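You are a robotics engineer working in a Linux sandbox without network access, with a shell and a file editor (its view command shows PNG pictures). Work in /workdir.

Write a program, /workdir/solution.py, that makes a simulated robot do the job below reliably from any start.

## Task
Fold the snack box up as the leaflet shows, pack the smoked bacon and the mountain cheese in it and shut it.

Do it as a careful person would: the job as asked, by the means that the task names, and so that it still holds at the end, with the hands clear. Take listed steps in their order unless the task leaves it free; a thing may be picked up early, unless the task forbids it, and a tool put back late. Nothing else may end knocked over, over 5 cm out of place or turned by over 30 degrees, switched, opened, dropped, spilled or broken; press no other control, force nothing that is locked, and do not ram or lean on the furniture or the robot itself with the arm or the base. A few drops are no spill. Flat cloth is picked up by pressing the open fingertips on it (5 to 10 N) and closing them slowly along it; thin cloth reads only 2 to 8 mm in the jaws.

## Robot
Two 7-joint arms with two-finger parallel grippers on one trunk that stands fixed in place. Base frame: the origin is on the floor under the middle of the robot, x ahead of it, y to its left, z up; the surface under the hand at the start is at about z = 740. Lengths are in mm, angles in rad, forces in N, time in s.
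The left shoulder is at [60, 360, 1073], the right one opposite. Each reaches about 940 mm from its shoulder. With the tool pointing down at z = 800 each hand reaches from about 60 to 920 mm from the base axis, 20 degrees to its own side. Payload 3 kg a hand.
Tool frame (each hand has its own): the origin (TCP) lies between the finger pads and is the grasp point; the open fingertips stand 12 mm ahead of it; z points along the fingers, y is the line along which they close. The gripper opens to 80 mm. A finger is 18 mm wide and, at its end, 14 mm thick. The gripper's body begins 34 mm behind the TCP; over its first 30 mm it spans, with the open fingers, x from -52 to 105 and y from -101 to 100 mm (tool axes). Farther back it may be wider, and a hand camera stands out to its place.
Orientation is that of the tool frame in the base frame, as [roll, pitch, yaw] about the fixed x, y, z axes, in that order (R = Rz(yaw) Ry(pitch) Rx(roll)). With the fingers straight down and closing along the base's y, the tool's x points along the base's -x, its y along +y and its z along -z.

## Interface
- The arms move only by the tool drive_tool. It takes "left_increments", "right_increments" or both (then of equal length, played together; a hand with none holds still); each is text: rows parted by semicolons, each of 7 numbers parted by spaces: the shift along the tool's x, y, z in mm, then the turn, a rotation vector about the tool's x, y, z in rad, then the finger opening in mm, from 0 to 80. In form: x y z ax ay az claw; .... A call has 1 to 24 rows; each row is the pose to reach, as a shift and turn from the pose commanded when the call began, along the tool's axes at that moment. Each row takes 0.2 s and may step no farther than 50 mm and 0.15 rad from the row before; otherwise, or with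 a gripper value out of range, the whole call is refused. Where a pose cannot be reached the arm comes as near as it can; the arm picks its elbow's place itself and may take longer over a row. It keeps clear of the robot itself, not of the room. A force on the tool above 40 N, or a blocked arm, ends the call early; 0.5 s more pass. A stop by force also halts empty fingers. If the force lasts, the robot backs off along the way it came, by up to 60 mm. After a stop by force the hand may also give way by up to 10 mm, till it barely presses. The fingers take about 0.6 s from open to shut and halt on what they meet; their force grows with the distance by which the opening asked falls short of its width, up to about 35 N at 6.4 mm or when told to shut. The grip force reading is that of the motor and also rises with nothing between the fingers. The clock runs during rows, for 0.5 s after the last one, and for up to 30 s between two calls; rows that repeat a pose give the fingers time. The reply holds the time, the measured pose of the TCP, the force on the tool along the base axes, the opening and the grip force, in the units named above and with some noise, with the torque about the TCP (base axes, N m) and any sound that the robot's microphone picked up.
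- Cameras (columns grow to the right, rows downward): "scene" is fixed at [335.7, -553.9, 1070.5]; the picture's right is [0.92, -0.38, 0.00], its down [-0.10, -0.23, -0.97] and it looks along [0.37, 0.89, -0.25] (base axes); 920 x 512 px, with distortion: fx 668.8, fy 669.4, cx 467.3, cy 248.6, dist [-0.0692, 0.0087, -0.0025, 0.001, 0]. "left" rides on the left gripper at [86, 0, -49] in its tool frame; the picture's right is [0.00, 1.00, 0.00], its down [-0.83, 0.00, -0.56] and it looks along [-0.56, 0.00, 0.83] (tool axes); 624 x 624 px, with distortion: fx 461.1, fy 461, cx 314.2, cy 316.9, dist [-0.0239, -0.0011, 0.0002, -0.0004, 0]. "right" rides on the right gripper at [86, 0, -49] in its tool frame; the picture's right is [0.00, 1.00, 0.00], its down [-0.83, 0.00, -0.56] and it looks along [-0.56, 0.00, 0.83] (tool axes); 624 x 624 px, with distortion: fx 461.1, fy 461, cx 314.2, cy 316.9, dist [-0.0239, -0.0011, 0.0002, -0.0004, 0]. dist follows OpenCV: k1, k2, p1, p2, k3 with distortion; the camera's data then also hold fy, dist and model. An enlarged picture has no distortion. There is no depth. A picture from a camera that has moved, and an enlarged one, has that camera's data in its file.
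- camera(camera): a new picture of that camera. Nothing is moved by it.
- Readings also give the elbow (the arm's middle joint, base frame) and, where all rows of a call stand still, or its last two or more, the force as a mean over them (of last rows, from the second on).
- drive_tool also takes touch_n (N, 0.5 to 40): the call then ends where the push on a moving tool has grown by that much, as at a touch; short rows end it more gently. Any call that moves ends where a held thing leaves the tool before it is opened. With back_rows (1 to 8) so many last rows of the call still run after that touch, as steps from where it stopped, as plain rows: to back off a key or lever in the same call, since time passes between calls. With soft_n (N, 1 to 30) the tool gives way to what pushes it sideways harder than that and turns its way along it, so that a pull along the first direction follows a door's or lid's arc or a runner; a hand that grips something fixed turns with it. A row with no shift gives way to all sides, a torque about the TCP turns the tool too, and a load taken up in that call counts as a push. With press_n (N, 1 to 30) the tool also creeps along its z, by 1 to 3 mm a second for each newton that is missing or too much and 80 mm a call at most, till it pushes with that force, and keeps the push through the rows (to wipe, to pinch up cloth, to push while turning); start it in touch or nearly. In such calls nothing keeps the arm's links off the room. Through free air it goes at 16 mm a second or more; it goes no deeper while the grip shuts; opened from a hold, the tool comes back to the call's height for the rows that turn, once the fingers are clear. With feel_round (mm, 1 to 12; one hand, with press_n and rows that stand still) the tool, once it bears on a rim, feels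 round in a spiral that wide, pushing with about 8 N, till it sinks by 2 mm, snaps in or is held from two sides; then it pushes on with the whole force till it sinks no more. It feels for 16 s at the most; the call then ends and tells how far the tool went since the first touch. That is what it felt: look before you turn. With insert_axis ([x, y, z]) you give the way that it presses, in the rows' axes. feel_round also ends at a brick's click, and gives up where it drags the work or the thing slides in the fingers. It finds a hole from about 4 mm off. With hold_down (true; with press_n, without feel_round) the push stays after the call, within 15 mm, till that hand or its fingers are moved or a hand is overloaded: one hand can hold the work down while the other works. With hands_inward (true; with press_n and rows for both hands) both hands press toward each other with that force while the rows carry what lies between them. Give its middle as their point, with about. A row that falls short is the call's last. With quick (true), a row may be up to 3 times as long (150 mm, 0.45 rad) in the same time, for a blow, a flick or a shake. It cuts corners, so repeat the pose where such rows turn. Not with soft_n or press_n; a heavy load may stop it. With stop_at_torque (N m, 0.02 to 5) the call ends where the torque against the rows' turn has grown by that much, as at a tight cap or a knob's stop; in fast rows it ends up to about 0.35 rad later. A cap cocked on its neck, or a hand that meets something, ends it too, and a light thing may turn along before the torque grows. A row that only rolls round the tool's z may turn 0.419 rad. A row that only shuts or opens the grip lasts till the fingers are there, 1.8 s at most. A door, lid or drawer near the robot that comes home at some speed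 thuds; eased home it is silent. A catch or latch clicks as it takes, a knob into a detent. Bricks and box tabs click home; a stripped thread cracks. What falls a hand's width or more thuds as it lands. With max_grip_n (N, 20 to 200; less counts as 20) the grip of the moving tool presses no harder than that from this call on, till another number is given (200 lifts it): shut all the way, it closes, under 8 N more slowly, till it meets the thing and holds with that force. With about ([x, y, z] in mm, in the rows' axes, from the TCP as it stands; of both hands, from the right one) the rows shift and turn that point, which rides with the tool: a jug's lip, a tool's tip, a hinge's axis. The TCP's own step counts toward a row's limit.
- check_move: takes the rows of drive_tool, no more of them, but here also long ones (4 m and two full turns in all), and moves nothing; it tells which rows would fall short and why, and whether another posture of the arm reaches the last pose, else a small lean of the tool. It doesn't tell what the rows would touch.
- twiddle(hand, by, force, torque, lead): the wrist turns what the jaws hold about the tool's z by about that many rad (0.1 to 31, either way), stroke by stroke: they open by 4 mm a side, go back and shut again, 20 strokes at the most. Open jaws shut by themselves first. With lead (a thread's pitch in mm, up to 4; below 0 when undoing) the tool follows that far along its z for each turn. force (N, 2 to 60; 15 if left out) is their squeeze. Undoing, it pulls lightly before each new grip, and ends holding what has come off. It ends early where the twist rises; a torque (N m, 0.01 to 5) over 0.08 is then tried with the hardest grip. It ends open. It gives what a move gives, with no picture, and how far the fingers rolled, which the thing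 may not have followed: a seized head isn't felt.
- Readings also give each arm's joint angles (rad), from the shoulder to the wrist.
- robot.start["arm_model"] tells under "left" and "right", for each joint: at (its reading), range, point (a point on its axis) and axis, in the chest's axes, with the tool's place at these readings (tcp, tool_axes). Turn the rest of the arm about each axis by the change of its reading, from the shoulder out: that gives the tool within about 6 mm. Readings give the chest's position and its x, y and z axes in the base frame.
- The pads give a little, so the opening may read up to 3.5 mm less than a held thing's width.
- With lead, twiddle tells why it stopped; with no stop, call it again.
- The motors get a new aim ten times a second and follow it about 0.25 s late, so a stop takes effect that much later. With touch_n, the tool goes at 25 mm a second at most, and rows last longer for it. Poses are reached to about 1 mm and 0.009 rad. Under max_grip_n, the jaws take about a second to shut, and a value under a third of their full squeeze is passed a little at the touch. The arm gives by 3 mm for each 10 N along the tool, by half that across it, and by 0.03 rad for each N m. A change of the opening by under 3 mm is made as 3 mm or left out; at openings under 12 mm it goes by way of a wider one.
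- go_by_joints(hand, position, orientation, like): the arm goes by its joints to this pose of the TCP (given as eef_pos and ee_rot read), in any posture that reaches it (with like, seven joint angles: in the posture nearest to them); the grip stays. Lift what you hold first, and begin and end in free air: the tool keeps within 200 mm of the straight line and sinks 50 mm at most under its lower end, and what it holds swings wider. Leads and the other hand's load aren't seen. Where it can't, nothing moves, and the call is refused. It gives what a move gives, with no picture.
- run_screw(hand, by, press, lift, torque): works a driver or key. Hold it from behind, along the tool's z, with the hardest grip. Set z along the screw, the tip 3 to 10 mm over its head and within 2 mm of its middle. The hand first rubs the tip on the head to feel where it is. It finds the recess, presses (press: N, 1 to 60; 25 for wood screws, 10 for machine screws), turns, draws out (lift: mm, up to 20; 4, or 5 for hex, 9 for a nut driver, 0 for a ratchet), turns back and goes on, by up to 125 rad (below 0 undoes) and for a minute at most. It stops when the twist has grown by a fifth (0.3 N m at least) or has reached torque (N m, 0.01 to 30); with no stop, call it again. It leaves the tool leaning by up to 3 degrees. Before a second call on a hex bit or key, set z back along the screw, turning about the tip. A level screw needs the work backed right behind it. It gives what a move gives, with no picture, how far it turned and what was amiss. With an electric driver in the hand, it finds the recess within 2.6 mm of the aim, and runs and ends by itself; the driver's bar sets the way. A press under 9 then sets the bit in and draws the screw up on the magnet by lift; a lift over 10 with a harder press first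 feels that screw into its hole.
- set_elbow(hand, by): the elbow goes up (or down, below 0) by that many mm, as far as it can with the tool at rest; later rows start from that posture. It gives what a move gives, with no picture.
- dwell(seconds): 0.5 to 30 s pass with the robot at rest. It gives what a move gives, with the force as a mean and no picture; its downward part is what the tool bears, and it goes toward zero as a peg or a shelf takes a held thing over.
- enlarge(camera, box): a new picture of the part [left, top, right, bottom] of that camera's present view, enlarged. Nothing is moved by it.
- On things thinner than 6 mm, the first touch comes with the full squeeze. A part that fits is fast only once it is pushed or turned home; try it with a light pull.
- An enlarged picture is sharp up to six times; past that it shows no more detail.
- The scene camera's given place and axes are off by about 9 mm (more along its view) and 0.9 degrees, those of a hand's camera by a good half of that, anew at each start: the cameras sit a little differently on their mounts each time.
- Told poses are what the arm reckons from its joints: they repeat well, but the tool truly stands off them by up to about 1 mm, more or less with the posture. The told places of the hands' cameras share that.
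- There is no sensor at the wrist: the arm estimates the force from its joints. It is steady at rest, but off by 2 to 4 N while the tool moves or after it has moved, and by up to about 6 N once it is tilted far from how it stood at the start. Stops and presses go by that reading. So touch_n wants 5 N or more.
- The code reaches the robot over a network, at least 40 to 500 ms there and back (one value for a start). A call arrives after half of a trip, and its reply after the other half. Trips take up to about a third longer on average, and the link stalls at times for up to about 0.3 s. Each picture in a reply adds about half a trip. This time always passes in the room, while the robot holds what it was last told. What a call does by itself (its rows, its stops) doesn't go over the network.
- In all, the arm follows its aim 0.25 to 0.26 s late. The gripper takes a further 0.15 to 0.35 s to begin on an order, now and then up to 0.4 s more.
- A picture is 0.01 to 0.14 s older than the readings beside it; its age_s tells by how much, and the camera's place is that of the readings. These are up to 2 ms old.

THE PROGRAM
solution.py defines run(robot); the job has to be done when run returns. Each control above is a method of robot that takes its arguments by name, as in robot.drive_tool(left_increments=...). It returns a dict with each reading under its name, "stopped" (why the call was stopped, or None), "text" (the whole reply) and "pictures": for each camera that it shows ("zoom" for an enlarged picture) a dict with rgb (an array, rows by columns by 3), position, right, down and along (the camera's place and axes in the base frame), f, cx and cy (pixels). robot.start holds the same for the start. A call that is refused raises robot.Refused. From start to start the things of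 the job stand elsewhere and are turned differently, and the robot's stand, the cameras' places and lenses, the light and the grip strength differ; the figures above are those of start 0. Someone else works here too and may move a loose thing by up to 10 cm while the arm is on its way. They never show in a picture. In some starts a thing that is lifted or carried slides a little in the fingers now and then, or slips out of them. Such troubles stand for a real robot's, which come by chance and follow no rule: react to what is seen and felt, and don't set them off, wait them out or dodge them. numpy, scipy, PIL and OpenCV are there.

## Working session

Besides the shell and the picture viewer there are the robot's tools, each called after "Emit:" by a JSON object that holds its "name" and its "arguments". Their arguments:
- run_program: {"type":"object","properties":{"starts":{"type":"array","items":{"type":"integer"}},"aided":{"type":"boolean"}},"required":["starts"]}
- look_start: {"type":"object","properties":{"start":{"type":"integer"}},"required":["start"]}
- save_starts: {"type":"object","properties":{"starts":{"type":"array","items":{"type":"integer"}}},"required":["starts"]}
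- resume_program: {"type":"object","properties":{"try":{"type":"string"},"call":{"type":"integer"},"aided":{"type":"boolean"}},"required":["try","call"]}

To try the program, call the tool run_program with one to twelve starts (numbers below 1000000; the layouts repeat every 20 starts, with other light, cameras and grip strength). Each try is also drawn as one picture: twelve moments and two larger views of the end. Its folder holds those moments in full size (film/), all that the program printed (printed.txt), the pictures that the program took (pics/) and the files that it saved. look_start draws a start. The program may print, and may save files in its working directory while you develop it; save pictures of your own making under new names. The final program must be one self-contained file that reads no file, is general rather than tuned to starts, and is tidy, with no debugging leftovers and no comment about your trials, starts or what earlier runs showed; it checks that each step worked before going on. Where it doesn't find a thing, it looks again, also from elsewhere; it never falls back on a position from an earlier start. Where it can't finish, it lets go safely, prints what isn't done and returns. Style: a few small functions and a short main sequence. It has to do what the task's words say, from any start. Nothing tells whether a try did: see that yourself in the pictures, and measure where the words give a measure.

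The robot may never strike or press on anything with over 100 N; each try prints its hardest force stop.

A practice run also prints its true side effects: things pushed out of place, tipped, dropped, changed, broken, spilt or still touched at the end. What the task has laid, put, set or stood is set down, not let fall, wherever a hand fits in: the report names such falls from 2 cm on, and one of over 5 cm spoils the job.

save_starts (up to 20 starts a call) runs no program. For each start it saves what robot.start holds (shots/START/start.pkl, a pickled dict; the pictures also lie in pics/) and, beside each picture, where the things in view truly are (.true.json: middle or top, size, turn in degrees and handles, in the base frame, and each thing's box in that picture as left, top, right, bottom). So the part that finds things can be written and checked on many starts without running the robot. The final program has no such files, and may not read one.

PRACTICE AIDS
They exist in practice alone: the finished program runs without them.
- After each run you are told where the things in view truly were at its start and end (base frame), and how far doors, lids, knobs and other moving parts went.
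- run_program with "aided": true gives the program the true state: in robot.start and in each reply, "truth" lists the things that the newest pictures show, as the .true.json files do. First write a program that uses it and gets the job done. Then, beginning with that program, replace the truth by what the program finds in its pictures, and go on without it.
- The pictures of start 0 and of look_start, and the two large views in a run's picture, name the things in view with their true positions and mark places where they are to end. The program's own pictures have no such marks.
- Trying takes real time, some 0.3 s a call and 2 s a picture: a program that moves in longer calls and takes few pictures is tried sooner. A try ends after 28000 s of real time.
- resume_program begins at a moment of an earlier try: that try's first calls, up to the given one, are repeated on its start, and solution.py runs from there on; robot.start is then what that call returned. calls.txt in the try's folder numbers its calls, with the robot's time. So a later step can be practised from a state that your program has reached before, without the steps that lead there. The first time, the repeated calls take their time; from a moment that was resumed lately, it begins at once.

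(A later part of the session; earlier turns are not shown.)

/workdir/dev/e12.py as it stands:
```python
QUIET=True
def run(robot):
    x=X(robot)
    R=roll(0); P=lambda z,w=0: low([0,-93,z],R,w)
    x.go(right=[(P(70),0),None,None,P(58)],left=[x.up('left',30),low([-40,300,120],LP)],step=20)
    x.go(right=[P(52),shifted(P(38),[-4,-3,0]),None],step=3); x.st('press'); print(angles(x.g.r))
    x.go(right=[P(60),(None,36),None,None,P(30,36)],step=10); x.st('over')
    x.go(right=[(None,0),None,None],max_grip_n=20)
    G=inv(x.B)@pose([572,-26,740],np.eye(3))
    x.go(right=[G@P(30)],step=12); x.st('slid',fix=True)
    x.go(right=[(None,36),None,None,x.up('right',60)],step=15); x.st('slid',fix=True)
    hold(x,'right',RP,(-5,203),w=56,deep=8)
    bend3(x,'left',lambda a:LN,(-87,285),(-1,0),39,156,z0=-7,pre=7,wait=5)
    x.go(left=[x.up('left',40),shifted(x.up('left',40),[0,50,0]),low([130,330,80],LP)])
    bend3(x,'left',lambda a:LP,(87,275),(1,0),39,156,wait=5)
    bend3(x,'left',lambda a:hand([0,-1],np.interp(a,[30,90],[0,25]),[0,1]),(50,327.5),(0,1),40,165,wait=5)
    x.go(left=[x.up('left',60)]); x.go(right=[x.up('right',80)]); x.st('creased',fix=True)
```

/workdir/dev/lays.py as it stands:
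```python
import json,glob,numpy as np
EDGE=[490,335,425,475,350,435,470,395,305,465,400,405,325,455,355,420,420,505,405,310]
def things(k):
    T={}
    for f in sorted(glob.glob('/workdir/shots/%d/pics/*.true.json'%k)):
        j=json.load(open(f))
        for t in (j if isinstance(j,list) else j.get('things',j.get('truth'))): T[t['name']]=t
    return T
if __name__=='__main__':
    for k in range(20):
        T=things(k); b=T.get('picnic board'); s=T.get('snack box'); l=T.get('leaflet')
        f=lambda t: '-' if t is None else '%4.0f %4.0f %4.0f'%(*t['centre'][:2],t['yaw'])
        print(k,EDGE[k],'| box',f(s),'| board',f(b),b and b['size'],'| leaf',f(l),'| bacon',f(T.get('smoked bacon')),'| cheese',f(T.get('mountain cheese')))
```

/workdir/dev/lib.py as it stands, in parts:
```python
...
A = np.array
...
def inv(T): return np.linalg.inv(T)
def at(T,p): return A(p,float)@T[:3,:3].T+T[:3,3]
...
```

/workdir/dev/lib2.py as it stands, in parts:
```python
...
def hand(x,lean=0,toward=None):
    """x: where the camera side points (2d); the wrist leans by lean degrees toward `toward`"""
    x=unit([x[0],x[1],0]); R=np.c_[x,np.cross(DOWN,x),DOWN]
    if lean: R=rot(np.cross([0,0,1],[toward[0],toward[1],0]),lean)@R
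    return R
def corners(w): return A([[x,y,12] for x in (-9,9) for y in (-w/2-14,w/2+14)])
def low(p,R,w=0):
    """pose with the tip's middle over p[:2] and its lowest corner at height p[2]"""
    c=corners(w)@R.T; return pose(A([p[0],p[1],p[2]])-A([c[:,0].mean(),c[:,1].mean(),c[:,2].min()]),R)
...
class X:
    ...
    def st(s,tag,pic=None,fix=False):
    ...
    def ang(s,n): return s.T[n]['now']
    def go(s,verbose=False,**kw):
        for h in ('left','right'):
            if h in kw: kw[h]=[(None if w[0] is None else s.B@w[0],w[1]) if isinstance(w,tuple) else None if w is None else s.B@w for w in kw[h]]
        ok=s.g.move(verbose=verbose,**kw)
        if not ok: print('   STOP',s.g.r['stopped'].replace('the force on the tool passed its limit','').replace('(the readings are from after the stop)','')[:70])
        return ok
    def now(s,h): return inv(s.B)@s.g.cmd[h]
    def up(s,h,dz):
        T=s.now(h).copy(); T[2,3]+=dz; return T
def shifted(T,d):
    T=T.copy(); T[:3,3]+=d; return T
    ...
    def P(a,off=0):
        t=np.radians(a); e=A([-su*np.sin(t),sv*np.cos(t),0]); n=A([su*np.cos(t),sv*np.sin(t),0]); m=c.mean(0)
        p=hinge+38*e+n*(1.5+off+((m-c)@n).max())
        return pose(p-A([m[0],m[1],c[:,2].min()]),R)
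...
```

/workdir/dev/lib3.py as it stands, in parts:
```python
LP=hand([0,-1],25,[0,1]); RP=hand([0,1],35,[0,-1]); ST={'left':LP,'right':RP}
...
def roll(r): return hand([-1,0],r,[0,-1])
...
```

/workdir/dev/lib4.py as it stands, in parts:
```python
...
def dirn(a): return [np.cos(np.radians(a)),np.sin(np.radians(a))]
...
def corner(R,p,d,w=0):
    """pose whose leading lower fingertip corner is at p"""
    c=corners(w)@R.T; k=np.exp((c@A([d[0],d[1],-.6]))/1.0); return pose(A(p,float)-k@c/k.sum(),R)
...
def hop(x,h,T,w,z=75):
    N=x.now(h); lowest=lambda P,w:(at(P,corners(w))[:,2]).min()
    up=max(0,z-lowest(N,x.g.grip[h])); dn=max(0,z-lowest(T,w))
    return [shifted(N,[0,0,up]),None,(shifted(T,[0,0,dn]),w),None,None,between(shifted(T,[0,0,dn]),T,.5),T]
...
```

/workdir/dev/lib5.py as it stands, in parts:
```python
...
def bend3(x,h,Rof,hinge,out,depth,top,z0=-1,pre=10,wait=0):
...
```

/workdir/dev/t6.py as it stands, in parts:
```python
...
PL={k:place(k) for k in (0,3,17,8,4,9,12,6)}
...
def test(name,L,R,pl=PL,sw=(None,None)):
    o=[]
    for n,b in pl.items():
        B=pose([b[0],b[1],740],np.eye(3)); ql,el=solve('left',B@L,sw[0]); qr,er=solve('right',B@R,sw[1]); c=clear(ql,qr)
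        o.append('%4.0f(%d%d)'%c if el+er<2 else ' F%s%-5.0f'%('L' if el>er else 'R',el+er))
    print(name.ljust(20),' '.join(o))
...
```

Emit:
{"name": "resume_program", "arguments": {"try": "039_start6", "call": 83, "aided": true}}

```text
start 6: the program ran to its end; ended at 343 s after 33 calls; force stops 0; side effects: none; picture: runs/041_start6/film.png
truly, at the start (base frame, mm): snack box middle [680.0, 127.0, 741.0], turned 0.0 degrees; smoked bacon middle [702.0, -226.0, 757.0], turned -87.0 degrees; snack box inside top [680.0, 129.0, 743.0], turned 0.0 degrees; mountain cheese middle [610.0, -231.0, 757.0], turned -87.0 degrees; snack box left back ear middle [564.0, 247.0, 741.0], turned to 0.0 degrees (shut 90.0, open 0.0); snack box left side middle [565.0, 127.0, 741.0], turned to 0.0 degrees (shut 90.0, open 0.0); snack box back wall middle [680.0, 248.0, 741.0], turned to -0.0 degrees (shut 90.0, open 0.0); snack box left lid wing middle [573.0, 366.0, 741.0], turned to 0.0 degrees (shut 90.0, open 0.0); picnic board middle [656.0, -228.0, 744.0], turned -87.0 degrees; snack box lid middle [679.0, 364.0, 741.0], turned to 0.0 degrees (shut 90.0, open 0.0); snack box left front ear middle [566.0, 4.0, 741.0], turned to -0.0 degrees (shut 90.0, open 0.0); snack box inner wall middle [682.0, -48.0, 741.0], turned to 0.0 degrees (shut 90.0, open 0.0); snack box right back ear middle [795.0, 248.0, 741.0], turned to 0.0 degrees (shut 90.0, open 0.0); snack box front wall middle [681.0, 7.0, 741.0], turned to -0.0 degrees (shut 90.0, open 0.0); snack box wall top middle [681.0, -21.0, 741.0], turned to -0.0 degrees (shut 90.0, open 0.0); snack box right side middle [796.0, 128.0, 741.0], turned to 0.0 degrees (shut 90.0, open 0.0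)
truly, at the end (base frame, mm): snack box middle [566.0, -29.0, 742.0], turned -1.0 degrees; smoked bacon middle [702.0, -226.0, 757.0], turned -87.0 degrees; snack box inside top [566.0, -28.0, 743.0], turned -1.0 degrees; mountain cheese middle [610.0, -231.0, 757.0], turned -87.0 degrees; snack box lid middle [571.0, 207.0, 741.0], turned to 0.0 degrees (shut 90.0, open 0.0); snack box lid flap middle [574.0, 318.0, 742.0], turned to 0.1 degrees (shut 90.0, open 0.0); snack box left lid wing middle [485.0, 212.0, 760.0], turned to 90.3 degrees (shut 90.0, open 0.0); snack box back wall middle [569.0, 92.0, 742.0], turned to -0.0 degrees (shut 90.0, open 0.0); snack box right lid wing middle [660.0, 208.0, 760.0], turned to 86.3 degrees (shut 90.0, open 0.0); snack box left back ear middle [503.0, 66.0, 766.0], turned to 89.5 degrees (shut 90.0, open 0.0); snack box right back ear middle [633.0, 63.0, 766.0], turned to 89.0 degrees (shut 90.0, open 0.0); snack box left side middle [474.0, -27.0, 766.0], turned to 88.9 degrees (shut 90.0, open 0.0); snack box right side middle [658.0, -31.0, 766.0], turned to 88.9 degrees (shut 90.0, open 0.0); snack box wall top middle [564.0, -123.0, 790.0], turned to 84.4 degrees (shut 90.0, open 0.0); snack box front wall middle [564.0, -126.0, 766.0], turned to 89.4 degrees (shut 90.0, open 0.0); leaflet middle [950.0, 117.0, 873.0], turned -94.0 degrees
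truly, parts that move: snack box left back ear turns from 90 (shut) to 0 (open) degrees: 0 at the start, 0 to 89.6 on the way, 89.5 at the end; snack box left side turns from 90 (shut) to 0 (open) degrees: 0 at the start, 0 to 89 on the way, 88.9 at the end; snack box back wall turns from 90 (shut) to 0 (open) degrees: -0 at the start, -0.1 to -0 on the way, -0 at the end; snack box left lid wing turns from 90 (shut) to 0 (open) degrees: 0 at the start, 0 to 153.5 on the way, 90.3 at the end; snack box lid turns from 90 (shut) to 0 (open) degrees: 0 at the start, 0 to 0.1 on the way, 0 at the end; snack box left front ear turns from 90 (shut) to 0 (open) degrees: -0 at the start, -0 to 89.6 on the way, 89.6 at the end; snack box inner wall turns from 90 (shut) to 0 (open) degrees: 0 at the start, 0 to 99 on the way, 94.7 at the end; snack box right back ear turns from 90 (shut) to 0 (open) degrees: 0 at the start, 0 to 89.1 on the way, 89 at the end
  234 start  [584.4 112.6] 2.0 tilt 0 [ 2.2 -1.5 -1.7] [1.2 0.1 0.2]
  241 press  [584.3 112.6] 2.0 tilt 0 [ 1.8 -1.6  0.2] [ 2.8  2.6 25.9]
{'wall top': 85.1, 'inner wall': 94.0, 'front wall': 89.5, 'left front ear': 89.6, 'left side': 88.9, 'right side': 88.9, 'lid flap': 0.0, 'lid': 0.0, 'left lid wing': 0.0, 'left back ear': 89.6, 'right back ear': 89.1, 'right lid wing': 0.1}
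  244 over  [583.7 111.9] 2.0 tilt 0 [ 1.6 -1.5  0.2] [0.4 0.9 2. ]
  251 slid  [570.9 -24.8] 1.0 tilt 0 [ 1.5 -0.9 -0.2] [-0.2  1.6  0.6]
  254 slid  [571.8 -24.8] 0.0 tilt 0 [ 1.7 -0.9 -0.2] [0.7 0.6 0.4]
  260 hold  [571.8 -24.8] 0.0 tilt 0 [ 2.  -0.7 -1.5] [ 3.1  3.8 15.5]
  266 pushed  [569.4 -27.4] -1.0 tilt 0 [-8.7  0.5 -0.8] [ 5.7  1.7 15.4]
  271 lifted llw=78 [568.2 -27.8] -2.0 tilt 0 [-6.2 -1.3  1.4] [ 6.7  1.4 15.2]
  274 top llw=152 [568.2 -27.8] -2.0 tilt 0 [ 1.  -3.3  7.2] [ 6.5  1.4 15.1]
  280 held llw=154 [568.2 -27.8] -2.0 tilt 0 [ 1.2 -3.3  6.4] [ 6.4  1.4 15.3]
  282 rest llw=90 [568.1 -27.8] -2.0 tilt 0 [ 0.8 -0.7 -0.5] [ 6.1  0.8 15.5]
  290 pushed llw=90 [566.6 -27.5] -1.0 tilt 0 [13.2  1.6 -1.7] [-2.6 -1.9 19.4]
  293 first llw=90 rlw=26 [566.7 -27.2] -1.0 tilt 0 [ 8.9  2.6 -5.5] [-3.5 -3.3 19.8]
  296 again llw=90 rlw=10 [566.7 -27.2] -1.0 tilt 0 [10.3 -0.7 -1.2] [-3.3 -3.  19.6]
  300 lifted llw=90 rlw=74 [567.2 -26.9] 0.0 tilt 0 [ 9.7 -1.6  7.2] [-2.9 -2.3 18.9]
  303 top llw=90 rlw=145 [567.1 -27. ] 0.0 tilt 0 [ 1.3 -1.1  7.3] [-2.8 -1.8 18.9]
  309 held llw=90 rlw=147 [567.1 -27. ] 0.0 tilt 0 [ 0.9 -1.   6.2] [-2.6 -1.8 19.1]
  312 rest llw=90 rlw=86 [567.2 -26.9] 0.0 tilt 0 [ 0.3 -0.9 -0.5] [-2.8 -2.3 19.8]
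  318 pushed llw=90 rlw=86 [566.4 -29.4] -1.0 tilt 0 [ 5.  15.4 -0.8] [-4.7 -7.1 20.8]
  320 first llw=90 rlw=86 [566.6 -28.8] -1.0 tilt 0 [ 0.2 -0.4 -1.8] [-2.7 -5.2 19.7]
  323 again llw=90 rlw=86 [566.2 -29.2] -1.0 tilt 0 [ 3.2 11.9 -1.7] [-3.1 -6.  20.2]
  327 lifted llw=90 rlw=86 [566.4 -29.2] -1.0 tilt 0 [ 0.9  0.2 -0.9] [-1.9 -5.7 20.2]
  331 top llw=90 rlw=86 [566.4 -29.2] -1.0 tilt 0 [-2.8  2.3  6.5] [-1.3 -5.1 19.4]
  337 held llw=90 rlw=86 [566.4 -29.2] -1.0 tilt 0 [-2.8  2.4  6.5] [-1.  -5.  19.4]
  340 rest llw=90 rlw=86 [566.4 -29.2] -1.0 tilt 0 [ 1.  -2.1 -0.9] [-1.4 -5.1 19.8]
  343 creased llw=90 rlw=86 [566.2 -29.2] -1.0 tilt 0 [ 0.6 -1.5 -1. ] [1.2 1.7 1.4]
```

```bash
cd /workdir; cut -c1-250 runs/041_start6/printed.txt | head -10
```

```text
  234 start  [584.4 112.6] 2.0 tilt 0 [ 2.2 -1.5 -1.7] [1.2 0.1 0.2]
  241 press  [584.3 112.6] 2.0 tilt 0 [ 1.8 -1.6  0.2] [ 2.8  2.6 25.9]
{'wall top': 85.1, 'inner wall': 94.0, 'front wall': 89.5, 'left front ear': 89.6, 'left side': 88.9, 'right side': 88.9, 'lid flap': 0.0, 'lid': 0.0, 'left lid wing': 0.0, 'left back ear': 89.6, 'right back ear': 89.1, 'right lid wing': 0.1}
  244 over  [583.7 111.9] 2.0 tilt 0 [ 1.6 -1.5  0.2] [0.4 0.9 2. ]
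  251 slid  [570.9 -24.8] 1.0 tilt 0 [ 1.5 -0.9 -0.2] [-0.2  1.6  0.6]
  254 slid  [571.8 -24.8] 0.0 tilt 0 [ 1.7 -0.9 -0.2] [0.7 0.6 0.4]
  260 hold  [571.8 -24.8] 0.0 tilt 0 [ 2.  -0.7 -1.5] [ 3.1  3.8 15.5]
  266 pushed  [569.4 -27.4] -1.0 tilt 0 [-8.7  0.5 -0.8] [ 5.7  1.7 15.4]
  271 lifted llw=78 [568.2 -27.8] -2.0 tilt 0 [-6.2 -1.3  1.4] [ 6.7  1.4 15.2]
  274 top llw=152 [568.2 -27.8] -2.0 tilt 0 [ 1.  -3.3  7.2] [ 6.5  1.4 15.1]
```

```bash
cd /workdir
cd dev; cat > t9.py <<'E'
from t6 import *
exec(open('/workdir/dev/lib4.py').read())
P2={k:(x-5,y-125) for k,(x,y) in PL.items()}; print({k:np.round(v).tolist() for k,v in P2.items()})
t=lambda n,L,R,**k: test(n,L,R,pl=P2,**k)
for nm,RH in (('RP',RP),('RP75',hand(dirn(78),37,dirn(-102))),('RPb',hand(dirn(90),38,dirn(-100)))):
  H=low([-15,203,0],RH,56)
  t(nm+' near top',corner(hand([0,-1],30,dirn(118)),[-62,285,16],[1,0]),H)
  t('far top',corner(LP,[62,275,16],[-1,0]),H)
  for u in (40,55):
    t('flap0',corner(hand([-1,0]),[u,362,0],[0,-1]),H); 
    for le in (20,26): t('flap top %d %d'%(u,le),corner(hand([-1,0],le,[0,1]),[u,300,12],[0,-1]),H)
E
python t9.py; grep -c . ../runs/041_start6/calls.txt; awk '$2>309 && $2<320' ../runs/041_start6/calls.txt | cut -c1-40
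```

```text
{0: [590.0, 128.0], 3: [575.0, 115.0], 17: [605.0, 21.0], 8: [405.0, 162.0], 4: [450.0, 139.0], 9: [565.0, -68.0], 12: [425.0, -67.0], 6: [570.0, -28.0]}
RP near top            25(77)   25(77)   25(77)  FR12      25(77)   25(77)   25(77)   25(77)
far top                17(77)   17(77)   17(77)  FR12      17(77)   17(77)   16(55)   17(77)
flap0                  35(77)   35(77)   35(77)  FR12      35(77)   35(77)   35(77)   35(77)
flap top 40 20         12(77)   12(77)   12(77)  FR12      12(77)   12(77)   12(77)   12(77)
flap top 40 26         17(77)   17(77)   17(77)  FR12      17(77)   17(77)   17(77)   17(77)
flap0                  38(57)   39(57)   45(77)  FR12      38(57)   45(77)   45(77)   45(77)
flap top 55 20         25(77)   25(77)   25(77)  FR12      25(77)   25(77)   21(55)   25(77)
flap top 55 26         29(77)   29(77)   29(77)  FR12      29(77)   29(77)   29(77)   29(77)
RP75 near top         FR63     FR41      21(77)   21(77)  FR62      21(77)   21(77)   21(77)
far top               FR63     FR41      20(77)   20(77)  FR62      20(77)   14(55)   20(77)
flap0                 FR63     FR41      35(77)   35(77)  FR62      35(77)   35(77)   35(77)
flap top 40 20        FR63     FR41      10(77)   10(77)  FR62      10(77)   10(77)   10(77)
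flap top 40 26        FR63     FR41      16(77)   16(77)  FR62      16(77)   16(77)   16(77)
flap0                 FR63     FR41      44(77)   38(57)  FR62      41(55)   44(77)   44(77)
flap top 55 20        FR63     FR41      22(77)   22(77)  FR62      22(77)   22(77)   22(77)
flap top 55 26        FR63     FR41      27(77)   27(77)  FR62      27(77)   27(77)   27(77)
RPb near top           24(77)   24(77)   24(77)  FR24      24(77)   24(77)   24(77)   24(77)
far top                26(77)   26(77)   26(77)  FR24      26(77)   26(77)   15(55)   26(77)
flap0                  35(57)   36(57)   44(57)  FR24      35(57)   46(77)   46(77)   45(55)
flap top 40 20         25(77)   25(77)   25(77)  FR24      25(77)   25(77)   25(77)   25(77)
flap top 40 26         29(77)   29(77)   29(77)  FR24      29(77)   29(77)   29(77)   29(77)
flap0                  35(57)   36(57)   42(57)  FR24      35(57)   47(55)   57(77)   48(57)
flap top 55 20         37(77)   37(77)   37(77)  FR24      37(77)   37(77)   29(55)   37(77)
flap top 55 26         42(77)   42(77)   42(77)  FR24      42(77)   42(77)   41(77)   42(77)
116
105 309.3 s dwell
106 311.9 s drive_tool
107 315.0 s drive_tool
108 317.5 s drive_tool
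109 319.6 s drive_tool
```

```bash
cd /workdir/dev; cat > t9.py <<'E'
from t6 import *
exec(open('/workdir/dev/lib4.py').read())
P2={k:(x-5,y-125) for k,(x,y) in PL.items()}; print({k:np.round(v).tolist() for k,v in P2.items()})
t=lambda n,L,R,**k: test(n,L,R,pl=P2,**k)
for c in (96,102):
    RH=hand(dirn(c),37,dirn(-100)); t('hold c%d'%c,corner(hand([0,-1],30,dirn(118)),[-62,285,16],[1,0]),low([-15,203,0],RH,56))
H=low([0,-93,25],hand([-1,0]),0)
for e,v,z in ((75,150,205),(90,98,215)):
    for le in (15,30): t('raise %d le%d'%(e,le),corner(hand([-1,0],le,[0,1]),[0,v,z],[0,-1]),H)
for nm,S in (('RP45',corner(hand([0,1],45,[0,-1]),[0,-98,38],[0,1],80)),('RP55',corner(hand([0,1],55,[0,-1]),[0,-98,38],[0,1],80))):
  for e,v,z in ((135,-10,158),(160,-45,103),(180,-50,52)):
    for le in (25,): t('%s lid %d le%d'%(nm,e,le),corner(hand([-1,0],le,[0,1]),[0,v,z],[0,-1]),S)
E
python t9.py
```

```text
{0: [590.0, 128.0], 3: [575.0, 115.0], 17: [605.0, 21.0], 8: [405.0, 162.0], 4: [450.0, 139.0], 9: [565.0, -68.0], 12: [425.0, -67.0], 6: [570.0, -28.0]}
hold c96               15(77)   15(77)   15(77)  FR44      15(77)   15(77)   15(77)   15(77)
hold c102               6(77)    6(77)    6(77)  FR26       6(77)    6(77)    6(77)    6(77)
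raise 75 le15         133(76)  133(76)  133(76)  133(76)  133(76)  133(76)  133(76)  133(76)
raise 75 le30         158(76)  158(76)  158(76)  158(76)  158(76)  158(76)  158(76)  158(76)
raise 90 le15          85(76)   85(76)   85(76)   85(76)   85(76)   85(76)   85(76)   85(76)
raise 90 le30         110(76)  110(76)  110(76)  110(76)  110(76)  110(76)  110(76)  110(76)
RP45 lid 135 le25      64(75)   63(75)   63(75)   66(77)   66(77)   65(75)   66(77)   64(75)
RP45 lid 160 le25       1(77)    1(77)    1(77)    1(77)    1(77)    1(77)    0(77)    1(77)
RP45 lid 180 le25     -34(77)  -34(77)  -34(77)  -34(77)  -34(77)  -34(77)  -34(77)  -34(77)
RP55 lid 135 le25      73(77)   73(77)   73(77)   73(77)   73(77)   73(77)   73(77)   73(77)
RP55 lid 160 le25       9(77)    9(77)    9(77)    9(77)    9(77)    9(77)    9(77)    9(77)
RP55 lid 180 le25     -17(77)  -17(77)  -17(77)  -17(77)  -17(77)  -17(77)  -17(77)  -17(77)
```

```bash
cd /workdir; cat >> dev/lib5.py <<'E'
def lean_y(a): return hand([-1,0],a,[0,1])
def on_lid(bw,lh,l,pre,le,u=0):
    b,e=np.radians([bw,bw+lh]); R=lean_y(le); t=A([0,np.cos(e),np.sin(e)]); n=A([0,np.sin(e),-np.cos(e)])
    h=A([u,96.5+48*np.cos(b),1.5+48*np.sin(b)]); lap=183-l; face=np.radians(90-le)
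    if e<face: return corner(R,h+t*185+n*1.5-lap*A([0,np.cos(face),np.sin(face)])-pre*A([0,np.sin(face),-np.cos(face)]),[0,-1])
    T=corner(R,h+t*l+n*(1.5-pre),[0,-1]); c=at(T,corners(0))
    return shifted(T,n*(1.5-pre-((c-h)@n).min()))
def knee(e): return (e*.75,e*.25) if e<48 else (min(90,e-12),e-min(90,e-12))
def raise_lid(x):
    x.go(right=hop(x,'right',low([0,-93,25],roll(0),36),36)); x.go(right=[(None,0),None,None],max_grip_n=25); x.st('pinch',fix=True)
    x.go(left=hop(x,'left',corner(lean_y(0),[0,337,12],[0,-1]),0))
    x.go(left=[corner(lean_y(0),[0,335,0],[0,-1]),on_lid(0,0,181.5,4,0)],step=4); x.st('pushed')
    x.go(left=[on_lid(*knee(e),181.5,3,0) for e in np.arange(2,37,2)]); x.st('first')
    x.go(left=[shifted(x.now('left'),[0,45,0]),corner(lean_y(25),[0,345,22],[0,-1])],step=15); x.st('off')
    e0=x.ang('back wall')+x.ang('lid')
    x.go(left=[on_lid(*knee(e),166,2,25) for e in np.arange(e0,60,4)],step=15); x.st('60')
    x.go(left=[on_lid(*knee(e),166,2,25) for e in np.arange(60,105,4)],step=15); x.st('104')
    x.go(left=[on_lid(*knee(e),166,2,25) for e in np.arange(100,35,-8)]+[shifted(on_lid(*knee(40),166,2,25),[0,60,10])]); x.st('rest')
    x.go(right=[(None,36),None,None,x.up('right',60)],step=15); x.st('raised',fix=True)
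def pack(x,name,v):
    t=x.T[name]; c=at(inv(x.B),t['centre']); a=t['yaw']-np.degrees(np.arctan2(x.B[1,0],x.B[0,0]))
    a=(a-180+90)%180-90+180; print('food',c,a)
    G=low([c[0],c[1],11],hand(dirn(a)),72)
    x.go(right=hop(x,'right',G,72,z=70)); x.go(right=[(None,0),None,None],max_grip_n=20); print(x.g.r['right_grip_width'],x.g.r['right_grip_force'])
    w=x.g.r['right_grip_width']; P=low([0,v,7],roll(0),0)
    x.go(right=hop(x,'right',P,0,z=75),step=25); x.go(right=[(None,w+10),None,None]); x.go(right=[x.up('right',70)],step=15); x.st('packed',fix=True)
    print(at(inv(x.B),x.T[name]['centre']),x.T[name]['yaw'])
def shut(x):
    S=corner(hand([0,1],55,[0,-1]),[0,-99,38],[0,1],80)
    x.go(right=hop(x,'right',shifted(S,[0,-12,0]),80,z=60)+[None,S]); x.st('stop')
    e0=x.ang('back wall')+x.ang('lid')
    x.go(left=[shifted(on_lid(*knee(e0),164,-25,25),[0,0,0])],step=20)
    x.go(left=[on_lid(*knee(e),164,2,25) for e in np.arange(e0,101,4)],step=15); x.st('100')
    for a,b in ((104,125),(128,141),(144,153),(156,161)):
        x.go(left=[on_lid(90,e-90,166,2,np.interp(e,[140,175],[25,8])) for e in np.arange(a,b,4)],step=15); x.st('e %d'%b)
    x.go(right=[shifted(S,[0,-60,0])])
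    for a,b in ((162,167),(168,173),(174,179),(180,181)):
        x.go(left=[on_lid(90,e-90,166,2,np.interp(e,[140,175],[25,8])) for e in np.arange(a,b,2)],step=15); x.st('e %d'%b)
    x.go(left=[x.up('left',-5),None,None],step=2); x.st('press')
    x.go(left=[x.up('left',80)],step=8); x.st('off')
    x.g.r=x.robot.dwell(seconds=10); x.st('later','left')
E
cat > dev/e13.py <<'E'
QUIET=True
def run(robot):
    x=X(robot); x.g.cmd['right']=x.g.cmd['right']
    bend3(x,'left',lambda a:lean_y(np.interp(a,[30,90],[0,22])),(50,327.5),(0,1),40,164,wait=5)
    x.go(left=[x.up('left',60),low([50,380,80],lean_y(0))]); x.go(right=[x.up('right',80)]); x.st('creased',fix=True)
    raise_lid(x)
    x.st('food','scene')
    pack(x,'smoked bacon',42); pack(x,'mountain cheese',-30)
    shut(x)
E
cat dev/lib.py dev/lib2.py dev/lib3.py dev/lib4.py dev/lib5.py dev/e13.py > solution.py
```

```text
(no output)
```

Emit:
{"name": "resume_program", "arguments": {"try": "041_start6", "call": 106, "aided": true}}

```text
start 6: the program ran to its end; ended at 458 s after 49 calls; force stops 4, the hardest at 53 N; side effects: none; picture: runs/042_start6/film.png
truly, at the start (base frame, mm): snack box middle [680.0, 127.0, 741.0], turned 0.0 degrees; smoked bacon middle [702.0, -226.0, 757.0], turned -87.0 degrees; snack box inside top [680.0, 129.0, 743.0], turned 0.0 degrees; mountain cheese middle [610.0, -231.0, 757.0], turned -87.0 degrees; snack box left back ear middle [564.0, 247.0, 741.0], turned to 0.0 degrees (shut 90.0, open 0.0); snack box left side middle [565.0, 127.0, 741.0], turned to 0.0 degrees (shut 90.0, open 0.0); snack box back wall middle [680.0, 248.0, 741.0], turned to -0.0 degrees (shut 90.0, open 0.0); snack box left lid wing middle [573.0, 366.0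, 741.0], turned to 0.0 degrees (shut 90.0, open 0.0); picnic board middle [656.0, -228.0, 744.0], turned -87.0 degrees; snack box lid middle [679.0, 364.0, 741.0], turned to 0.0 degrees (shut 90.0, open 0.0); snack box left front ear middle [566.0, 4.0, 741.0], turned to -0.0 degrees (shut 90.0, open 0.0); snack box inner wall middle [682.0, -48.0, 741.0], turned to 0.0 degrees (shut 90.0, open 0.0); snack box right back ear middle [795.0, 248.0, 741.0], turned to 0.0 degrees (shut 90.0, open 0.0); snack box front wall middle [681.0, 7.0, 741.0], turned to -0.0 degrees (shut 90.0, open 0.0); snack box wall top middle [681.0, -21.0, 741.0], turned to -0.0 degrees (shut 90.0, open 0.0); snack box right side middle [796.0, 128.0, 741.0], turned to 0.0 degrees (shut 90.0, open 0.0)
truly, at the end (base frame, mm): snack box middle [560.0, -47.0, 741.0], turned -3.0 degrees; smoked bacon middle [560.0, -6.0, 752.0], turned -2.0 degrees; snack box inside top [560.0, -46.0, 743.0], turned -3.0 degrees; mountain cheese middle [558.0, -78.0, 752.0], turned -3.0 degrees; snack box front wall middle [555.0, -144.0, 766.0], turned to 89.4 degrees (shut 90.0, open 0.0); snack box wall top middle [556.0, -141.0, 790.0], turned to 83.1 degrees (shut 90.0, open 0.0); snack box inner wall middle [556.0, -137.0, 767.0], turned to 96.0 degrees (shut 90.0, open 0.0); snack box left front ear middle [493.0, -138.0, 766.0], turned to 89.6 degrees (shut 90.0, open 0.0); picnic board middle [656.0, -228.0, 744.0], turned -87.0 degrees; snack box left side middle [468.0, -43.0, 766.0], turned to 88.9 degrees (shut 90.0, open 0.0); snack box right side middle [652.0, -52.0, 766.0], turned to 88.9 degrees (shut 90.0, open 0.0); snack box left back ear middle [500.0, 49.0, 766.0], turned to 89.4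 degrees (shut 90.0, open 0.0); snack box right back ear middle [629.0, 43.0, 766.0], turned to 88.8 degrees (shut 90.0, open 0.0); snack box back wall middle [566.0, 73.0, 742.0], turned to 0.1 degrees (shut 90.0, open 0.0); snack box lid middle [571.0, 189.0, 742.0], turned to -0.1 degrees (shut 90.0, open 0.0); snack box left lid wing middle [485.0, 196.0, 760.0], turned to 90.2 degrees (shut 90.0, open 0.0)
truly, parts that move: snack box left back ear turns from 90 (shut) to 0 (open) degrees: 0 at the start, 0 to 89.6 on the way, 89.4 at the end; snack box left side turns from 90 (shut) to 0 (open) degrees: 0 at the start, 0 to 89 on the way, 88.9 at the end; snack box back wall turns from 90 (shut) to 0 (open) degrees: -0 at the start, -0.1 to 0.1 on the way, 0.1 at the end; snack box left lid wing turns from 90 (shut) to 0 (open) degrees: 0 at the start, 0 to 153.5 on the way, 90.2 at the end; snack box lid turns from 90 (shut) to 0 (open) degrees: 0 at the start, -0.2 to 2.5 on the way, -0.1 at the end; snack box left front ear turns from 90 (shut) to 0 (open) degrees: -0 at the start, -0 to 90 on the way, 89.6 at the end; snack box inner wall turns from 90 (shut) to 0 (open) degrees: 0 at the start, 0 to 99 on the way, 96 at the end; snack box right back ear turns from 90 (shut) to 0 (open) degrees: 0 at the start, 0 to 89.1 on the way, 88.8 at the end
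lt 0 [ 0.7 -2.2 -1.3] [0.5 1.  3. ]
  344 creased llw=90 lf=5 rlw=85 [558.4 -46.6] -2.0 tilt 0 [ 0.6 -1.8 -0.4] [0.2 0.3 2.4]
  351 pinch lf=5 rlw=85 [558.7 -45.6] -2.0 tilt 0 [ 0.9 -1.8 -1.3] [1.2 0.  3. ]
  356 pushed llw=90 rlw=85 [559.1 -48.9] -3.0 tilt 0 [-0.7  9.5 10.8] [ 0.5 -5.7  1.9]
  361 first llw=90 lf=5 rlw=85 [558.8 -45.9] -2.0 tilt 0 [ 0.6 -0.5 -1.8] [ 0.2 -0.6  2. ]
  364 off llw=90 lf=5 rlw=85 [558.7 -45.6] -2.0 tilt 0 [ 2.  -0.1 -1.5] [-0.4  0.1  2.1]
   STOP stopped in row 4 (left hand):  at 48 N ; the commanded pose is now the
  366 60 llw=90 rlw=85 [558.7 -47.6] -2.0 tilt 0 [ 0.1 -0.9  4.6] [-0.1  1.   1.9]
  373 104 llw=90 [558.8 -47.2] -2.0 tilt 0 [ 1.2  1.  -1.4] [0.5 0.7 1.1]
  376 rest llw=90 lf=6 rlw=85 [558.8 -47.1] -2.0 tilt 0 [ 1.8 -0.5 -1. ] [-0.4  0.7  1.1]
  379 raised llw=90 lf=6 rlw=85 [558.8 -47.1] -2.0 tilt 0 [ 1.9 -0.4 -1.1] [1.1 0.9 1.2]
  379 food llw=90 lf=6 rlw=85 [558.8 -47.1] -2.0 tilt 0 [ 1.9 -0.4 -1.1] [1.1 0.9 1.2]
food [ 150.6 -172.7   17. ] 95.4032048341594
50.0 18.3
  396 packed llw=90 lf=6 [558.8 -47.2] -2.0 tilt 0 [ 1.6 -0.7 -1. ] [-0.2 -0.8  0.6]
[-1.6 41.2 12. ] -2.0
food [  59.  -181.4   17. ] 95.45654909365606
51.9 17.7
  412 packed llw=90 lf=6 [558.8 -47.2] -2.0 tilt 0 [ 1.3  0.  -1.6] [ 1.9 -0.6  2.4]
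[ -0.5 -30.8  12. ] -2.0
  417 stop llw=90 lf=6 rlw=85 [558.8 -46.9] -2.0 tilt 0 [ 1.2 -0.8 -0.6] [-1.4 -0.1  2.9]
   STOP stopped in row 9 (left hand):  at 44 N ; the commanded pose is now the
   STOP stopped in row 3 (left hand):  at 53 N ; the commanded pose is now the
  422 100 llw=90 rlw=85 [560.  -47.4] -3.0 tilt 0 [ 1.1 -0.3  4. ] [-1.3 -0.8  3.2]
  430 e 125 llw=90 [559.9 -47.3] -3.0 tilt 0 [ 0.1  0.2 -1.1] [-0.2 -0.8  2.6]
  431 e 141 llw=90 [559.9 -47.3] -3.0 tilt 0 [ 0.8 -0.2  0.1] [-0.3 -0.9  2.7]
  433 e 153 llw=90 [559.9 -47.3] -3.0 tilt 0 [ 1.4 -0.7  0. ] [-0.1 -1.5  2.7]
  434 e 161 llw=90 [559.9 -47.3] -3.0 tilt 0 [ 1.2  0.5 -0.5] [-0.4 -1.6  2.9]
  437 e 167 llw=90 [559.9 -47.3] -3.0 tilt 0 [ 1.4 -1.1  0. ] [-0.5  0.5  1.3]
  439 e 173 llw=90 [559.9 -47.3] -3.0 tilt 0 [ 1.5 -1.6  0.5] [-0.4  0.   1.2]
  440 e 179 llw=90 [559.9 -47.3] -3.0 tilt 0 [ 1.3 -0.8  0.7] [-0.1  0.3  0.9]
  441 e 181 llw=90 [559.9 -47.3] -3.0 tilt 0 [ 2.1 -1.8  0.7] [-0.1  0.2  0.8]
  443 press llw=90 [559.9 -47.3] -3.0 tilt 0 [ 1.1 -1.7  0. ] [0.  0.2 0.9]
  446 off llw=90 [559.9 -47.3] -3.0 tilt 0 [ 1.4 -1.6 -2.9] [-0.2 -0.3  0.7]
  457 later llw=90 [559.9 -47.3] -3.0 tilt 0 [ 1.5 -1.7 -2.7] [-0.1 -0.1  0.7]
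```

```bash
cd /workdir; cut -c1-150 runs/042_start6/printed.txt | head -24
```

```text
  312 start llw=90 rlw=86 [567.2 -26.9] 0.0 tilt 0 [ 0.3 -0.9 -0.5] [-2.8 -2.3 19.8]
   STOP stopped in row 6 (left hand):  at 40 N ; the commanded pose is now the
  319 pushed llw=90 rlw=86 [567.1 -27. ] 0.0 tilt 0 [-0.5 -2.3  1.3] [3.  1.4 3.1]
  321 first llw=90 l=2 lf=10 rlw=86 [563.8 -36. ] -1.0 tilt 0 [ 2.6  2.5 -3.7] [-1. -3.  9.]
  324 again llw=90 rlw=86 [564.2 -35.5] -1.0 tilt 0 [ 0.6  0.1 -0.7] [2.2 1.1 4. ]
  328 lifted llw=90 lf=7 rlw=86 [557.9 -46.2] -2.0 tilt 0 [ 0.5  0.3 -0.6] [1.1 1.6 2.5]
  332 top llw=90 rlw=86 [558.2 -47.4] -2.0 tilt 0 [-3.   4.8 10.4] [0.8 0.7 2.3]
  338 held llw=90 rlw=86 [558.2 -47.4] -2.0 tilt 0 [-2.9  4.6 10.4] [0.6 0.7 2.3]
  340 rest llw=90 lf=5 rlw=85 [558.4 -46.6] -2.0 tilt 0 [ 0.7 -2.2 -1.3] [0.5 1.  3. ]
  344 creased llw=90 lf=5 rlw=85 [558.4 -46.6] -2.0 tilt 0 [ 0.6 -1.8 -0.4] [0.2 0.3 2.4]
  351 pinch lf=5 rlw=85 [558.7 -45.6] -2.0 tilt 0 [ 0.9 -1.8 -1.3] [1.2 0.  3. ]
  356 pushed llw=90 rlw=85 [559.1 -48.9] -3.0 tilt 0 [-0.7  9.5 10.8] [ 0.5 -5.7  1.9]
  361 first llw=90 lf=5 rlw=85 [558.8 -45.9] -2.0 tilt 0 [ 0.6 -0.5 -1.8] [ 0.2 -0.6  2. ]
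  364 off llw=90 lf=5 rlw=85 [558.7 -45.6] -2.0 tilt 0 [ 2.  -0.1 -1.5] [-0.4  0.1  2.1]
   STOP stopped in row 4 (left hand):  at 48 N ; the commanded pose is now the
  366 60 llw=90 rlw=85 [558.7 -47.6] -2.0 tilt 0 [ 0.1 -0.9  4.6] [-0.1  1.   1.9]
  373 104 llw=90 [558.8 -47.2] -2.0 tilt 0 [ 1.2  1.  -1.4] [0.5 0.7 1.1]
  376 rest llw=90 lf=6 rlw=85 [558.8 -47.1] -2.0 tilt 0 [ 1.8 -0.5 -1. ] [-0.4  0.7  1.1]
  379 raised llw=90 lf=6 rlw=85 [558.8 -47.1] -2.0 tilt 0 [ 1.9 -0.4 -1.1] [1.1 0.9 1.2]
  379 food llw=90 lf=6 rlw=85 [558.8 -47.1] -2.0 tilt 0 [ 1.9 -0.4 -1.1] [1.1 0.9 1.2]
food [ 150.6 -172.7   17. ] 95.4032048341594
50.0 18.3
  396 packed llw=90 lf=6 [558.8 -47.2] -2.0 tilt 0 [ 1.6 -0.7 -1. ] [-0.2 -0.8  0.6]
[-1.6 41.2 12. ] -2.0
```

```bash
cd /workdir; cat > dev/e13b.py <<'E'
QUIET=True
def run(robot):
    x=X(robot); P=lambda r,z: corner(lean_y(0),[50,327.5+r,z],[0,-1])
    x.go(left=hop(x,'left',P(44,14),0),verbose=True)
    for r,z in ((44,6),(44,3),(44,1),(44,-1),(41,-1),(38,-1),(35,-1),(32,-1)):
        if not x.go(left=[P(r,z),None],step=4,verbose=True): break
    x.st('p','left')
E
cat dev/lib.py dev/lib2.py dev/lib3.py dev/lib4.py dev/lib5.py dev/e13b.py > solution.py; cut -c1-200 runs/042_start6/calls.txt | sed -n 106,110p
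```

```text
106 311.9 s drive_tool
107 316.6 s drive_tool
108 318.6 s drive_tool
109 320.7 s drive_tool
110 323.6 s drive_tool
```

Emit:
{"name": "resume_program", "arguments": {"try": "041_start6", "call": 106, "aided": true}}

```text
start 6: the program ran to its end; ended at 329 s after 10 calls; force stops 0; side effects: snack box lid is still touched; snack box flap is still touched; picture: runs/043_start6/film.png
truly, at the start (base frame, mm): snack box middle [680.0, 127.0, 741.0], turned 0.0 degrees; smoked bacon middle [702.0, -226.0, 757.0], turned -87.0 degrees; snack box inside top [680.0, 129.0, 743.0], turned 0.0 degrees; mountain cheese middle [610.0, -231.0, 757.0], turned -87.0 degrees; snack box left back ear middle [564.0, 247.0, 741.0], turned to 0.0 degrees (shut 90.0, open 0.0); snack box left side middle [565.0, 127.0, 741.0], turned to 0.0 degrees (shut 90.0, open 0.0); snack box back wall middle [680.0, 248.0, 741.0], turned to -0.0 degrees (shut 90.0, open 0.0); snack box left lid wing middle [573.0, 366.0, 741.0], turned to 0.0 degrees (shut 90.0, open 0.0); picnic board middle [656.0, -228.0, 744.0], turned -87.0 degrees; snack box lid middle [679.0, 364.0, 741.0], turned to 0.0 degrees (shut 90.0, open 0.0); snack box left front ear middle [566.0, 4.0, 741.0], turned to -0.0 degrees (shut 90.0, open 0.0); snack box inner wall middle [682.0, -48.0, 741.0], turned to 0.0 degrees (shut 90.0, open 0.0); snack box right back ear middle [795.0, 248.0, 741.0], turned to 0.0 degrees (shut 90.0, open 0.0); snack box front wall middle [681.0, 7.0, 741.0], turned to -0.0 degrees (shut 90.0, open 0.0); snack box wall top middle [681.0, -21.0, 741.0], turned to -0.0 degrees (shut 90.0, open 0.0); snack box right side middle [796.0, 128.0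, 741.0], turned to 0.0 degrees (shut 90.0, open 0.0)
truly, at the end (base frame, mm): snack box middle [567.0, -27.0, 742.0], turned -1.0 degrees; smoked bacon middle [702.0, -226.0, 757.0], turned -87.0 degrees; snack box inside top [567.0, -25.0, 743.0], turned -1.0 degrees; mountain cheese middle [610.0, -231.0, 757.0], turned -87.0 degrees; snack box lid middle [569.0, 209.0, 741.0], turned to 0.0 degrees (shut 90.0, open 0.0); snack box lid flap middle [570.0, 320.0, 741.0], turned to 0.0 degrees (shut 90.0, open 0.0); snack box back wall middle [568.0, 94.0, 741.0], turned to -0.0 degrees (shut 90.0, open 0.0); snack box left lid wing middle [482.0, 213.0, 760.0], turned to 90.3 degrees (shut 90.0, open 0.0); snack box right lid wing middle [658.0, 212.0, 760.0], turned to 86.3 degrees (shut 90.0, open 0.0); snack box left back ear middle [503.0, 67.0, 766.0], turned to 89.5 degrees (shut 90.0, open 0.0); snack box right back ear middle [633.0, 66.0, 766.0], turned to 89.0 degrees (shut 90.0, open 0.0); snack box left side middle [475.0, -26.0, 766.0], turned to 88.9 degrees (shut 90.0, open 0.0); snack box right side middle [659.0, -28.0, 766.0], turned to 88.9 degrees (shut 90.0, open 0.0); snack box wall top middle [566.0, -121.0, 790.0], turned to 84.4 degrees (shut 90.0, open 0.0); snack box front wall middle [566.0, -124.0, 766.0], turned to 89.4 degrees (shut 90.0, open 0.0); leaflet middle [950.0, 117.0, 873.0], turned -94.0 degrees
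truly, parts that move: snack box left back ear turns from 90 (shut) to 0 (open) degrees: 0 at the start, 0 to 89.5 on the way, 89.5 at the end; snack box left side turns from 90 (shut) to 0 (open) degrees: 0 at the start, 0 to 89 on the way, 88.9 at the end; snack box back wall turns from 90 (shut) to 0 (open) degrees: -0 at the start, -0 to -0 on the way, -0 at the end; snack box left lid wing turns from 90 (shut) to 0 (open) degrees: 0 at the start, 0 to 90.3 on the way, 90.3 at the end; snack box lid turns from 90 (shut) to 0 (open) degrees: 0 at the start, 0 to 0 on the way, 0 at the end; snack box left front ear turns from 90 (shut) to 0 (open) degrees: -0 at the start, -0 to -0 on the way, -0 at the end; snack box inner wall turns from 90 (shut) to 0 (open) degrees: 0 at the start, 0 to 0 on the way, 0 at the end; snack box right back ear turns from 90 (shut) to 0 (open) degrees: 0 at the start, 0 to 89 on the way, 89 at the end
  312 start llw=90 rlw=86 [567.1 -27. ] 0.0 tilt 0 [ 0.3 -0.9 -0.5] [-2.8 -2.3 19.8]
  t317.4 l err [ 0.7  1.2 -1.3] 0.003 F [ 0.7 -0.9 -0.6] w 0.0 
  t318.9 l err [ 0.7  0.2 -1.1] 0.003 F [-0.3 -1.6 -0.1] w 0.0 
  t320.2 l err [ 0.6 -0.1 -1. ] 0.003 F [ 0.3 -1.9  0.7] w 0.0 
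  t321.5 l err [ 0.5  0.4 -0.9] 0.003 F [ 0.  -1.2  0.6] w 0.0 
  t322.8 l err [0.5 0.4 1.1] 0.003 F [-0.5 -1.2  4.2] w 0.0 
  t324.2 l err [0.6 3.3 1.1] 0.002 F [-3.5  4.1  7.2] w 0.0 
  t325.5 l err [1.  3.3 1.3] 0.003 F [-1.3  5.6  6.9] w 0.0 
  t326.8 l err [0.8 4.1 1.4] 0.004 F [-0.9  7.2  6.9] w 0.0 
  t328.1 l err [0.9 6.8 1.4] 0.006 F [-1.5 11.4  7.3] w 0.0 
  328 p llw=90 rlw=86 [567.1 -27. ] -1.0 tilt 0 [-1.5 11.4  7.3] [-2.5 -2.2 18.9]
```

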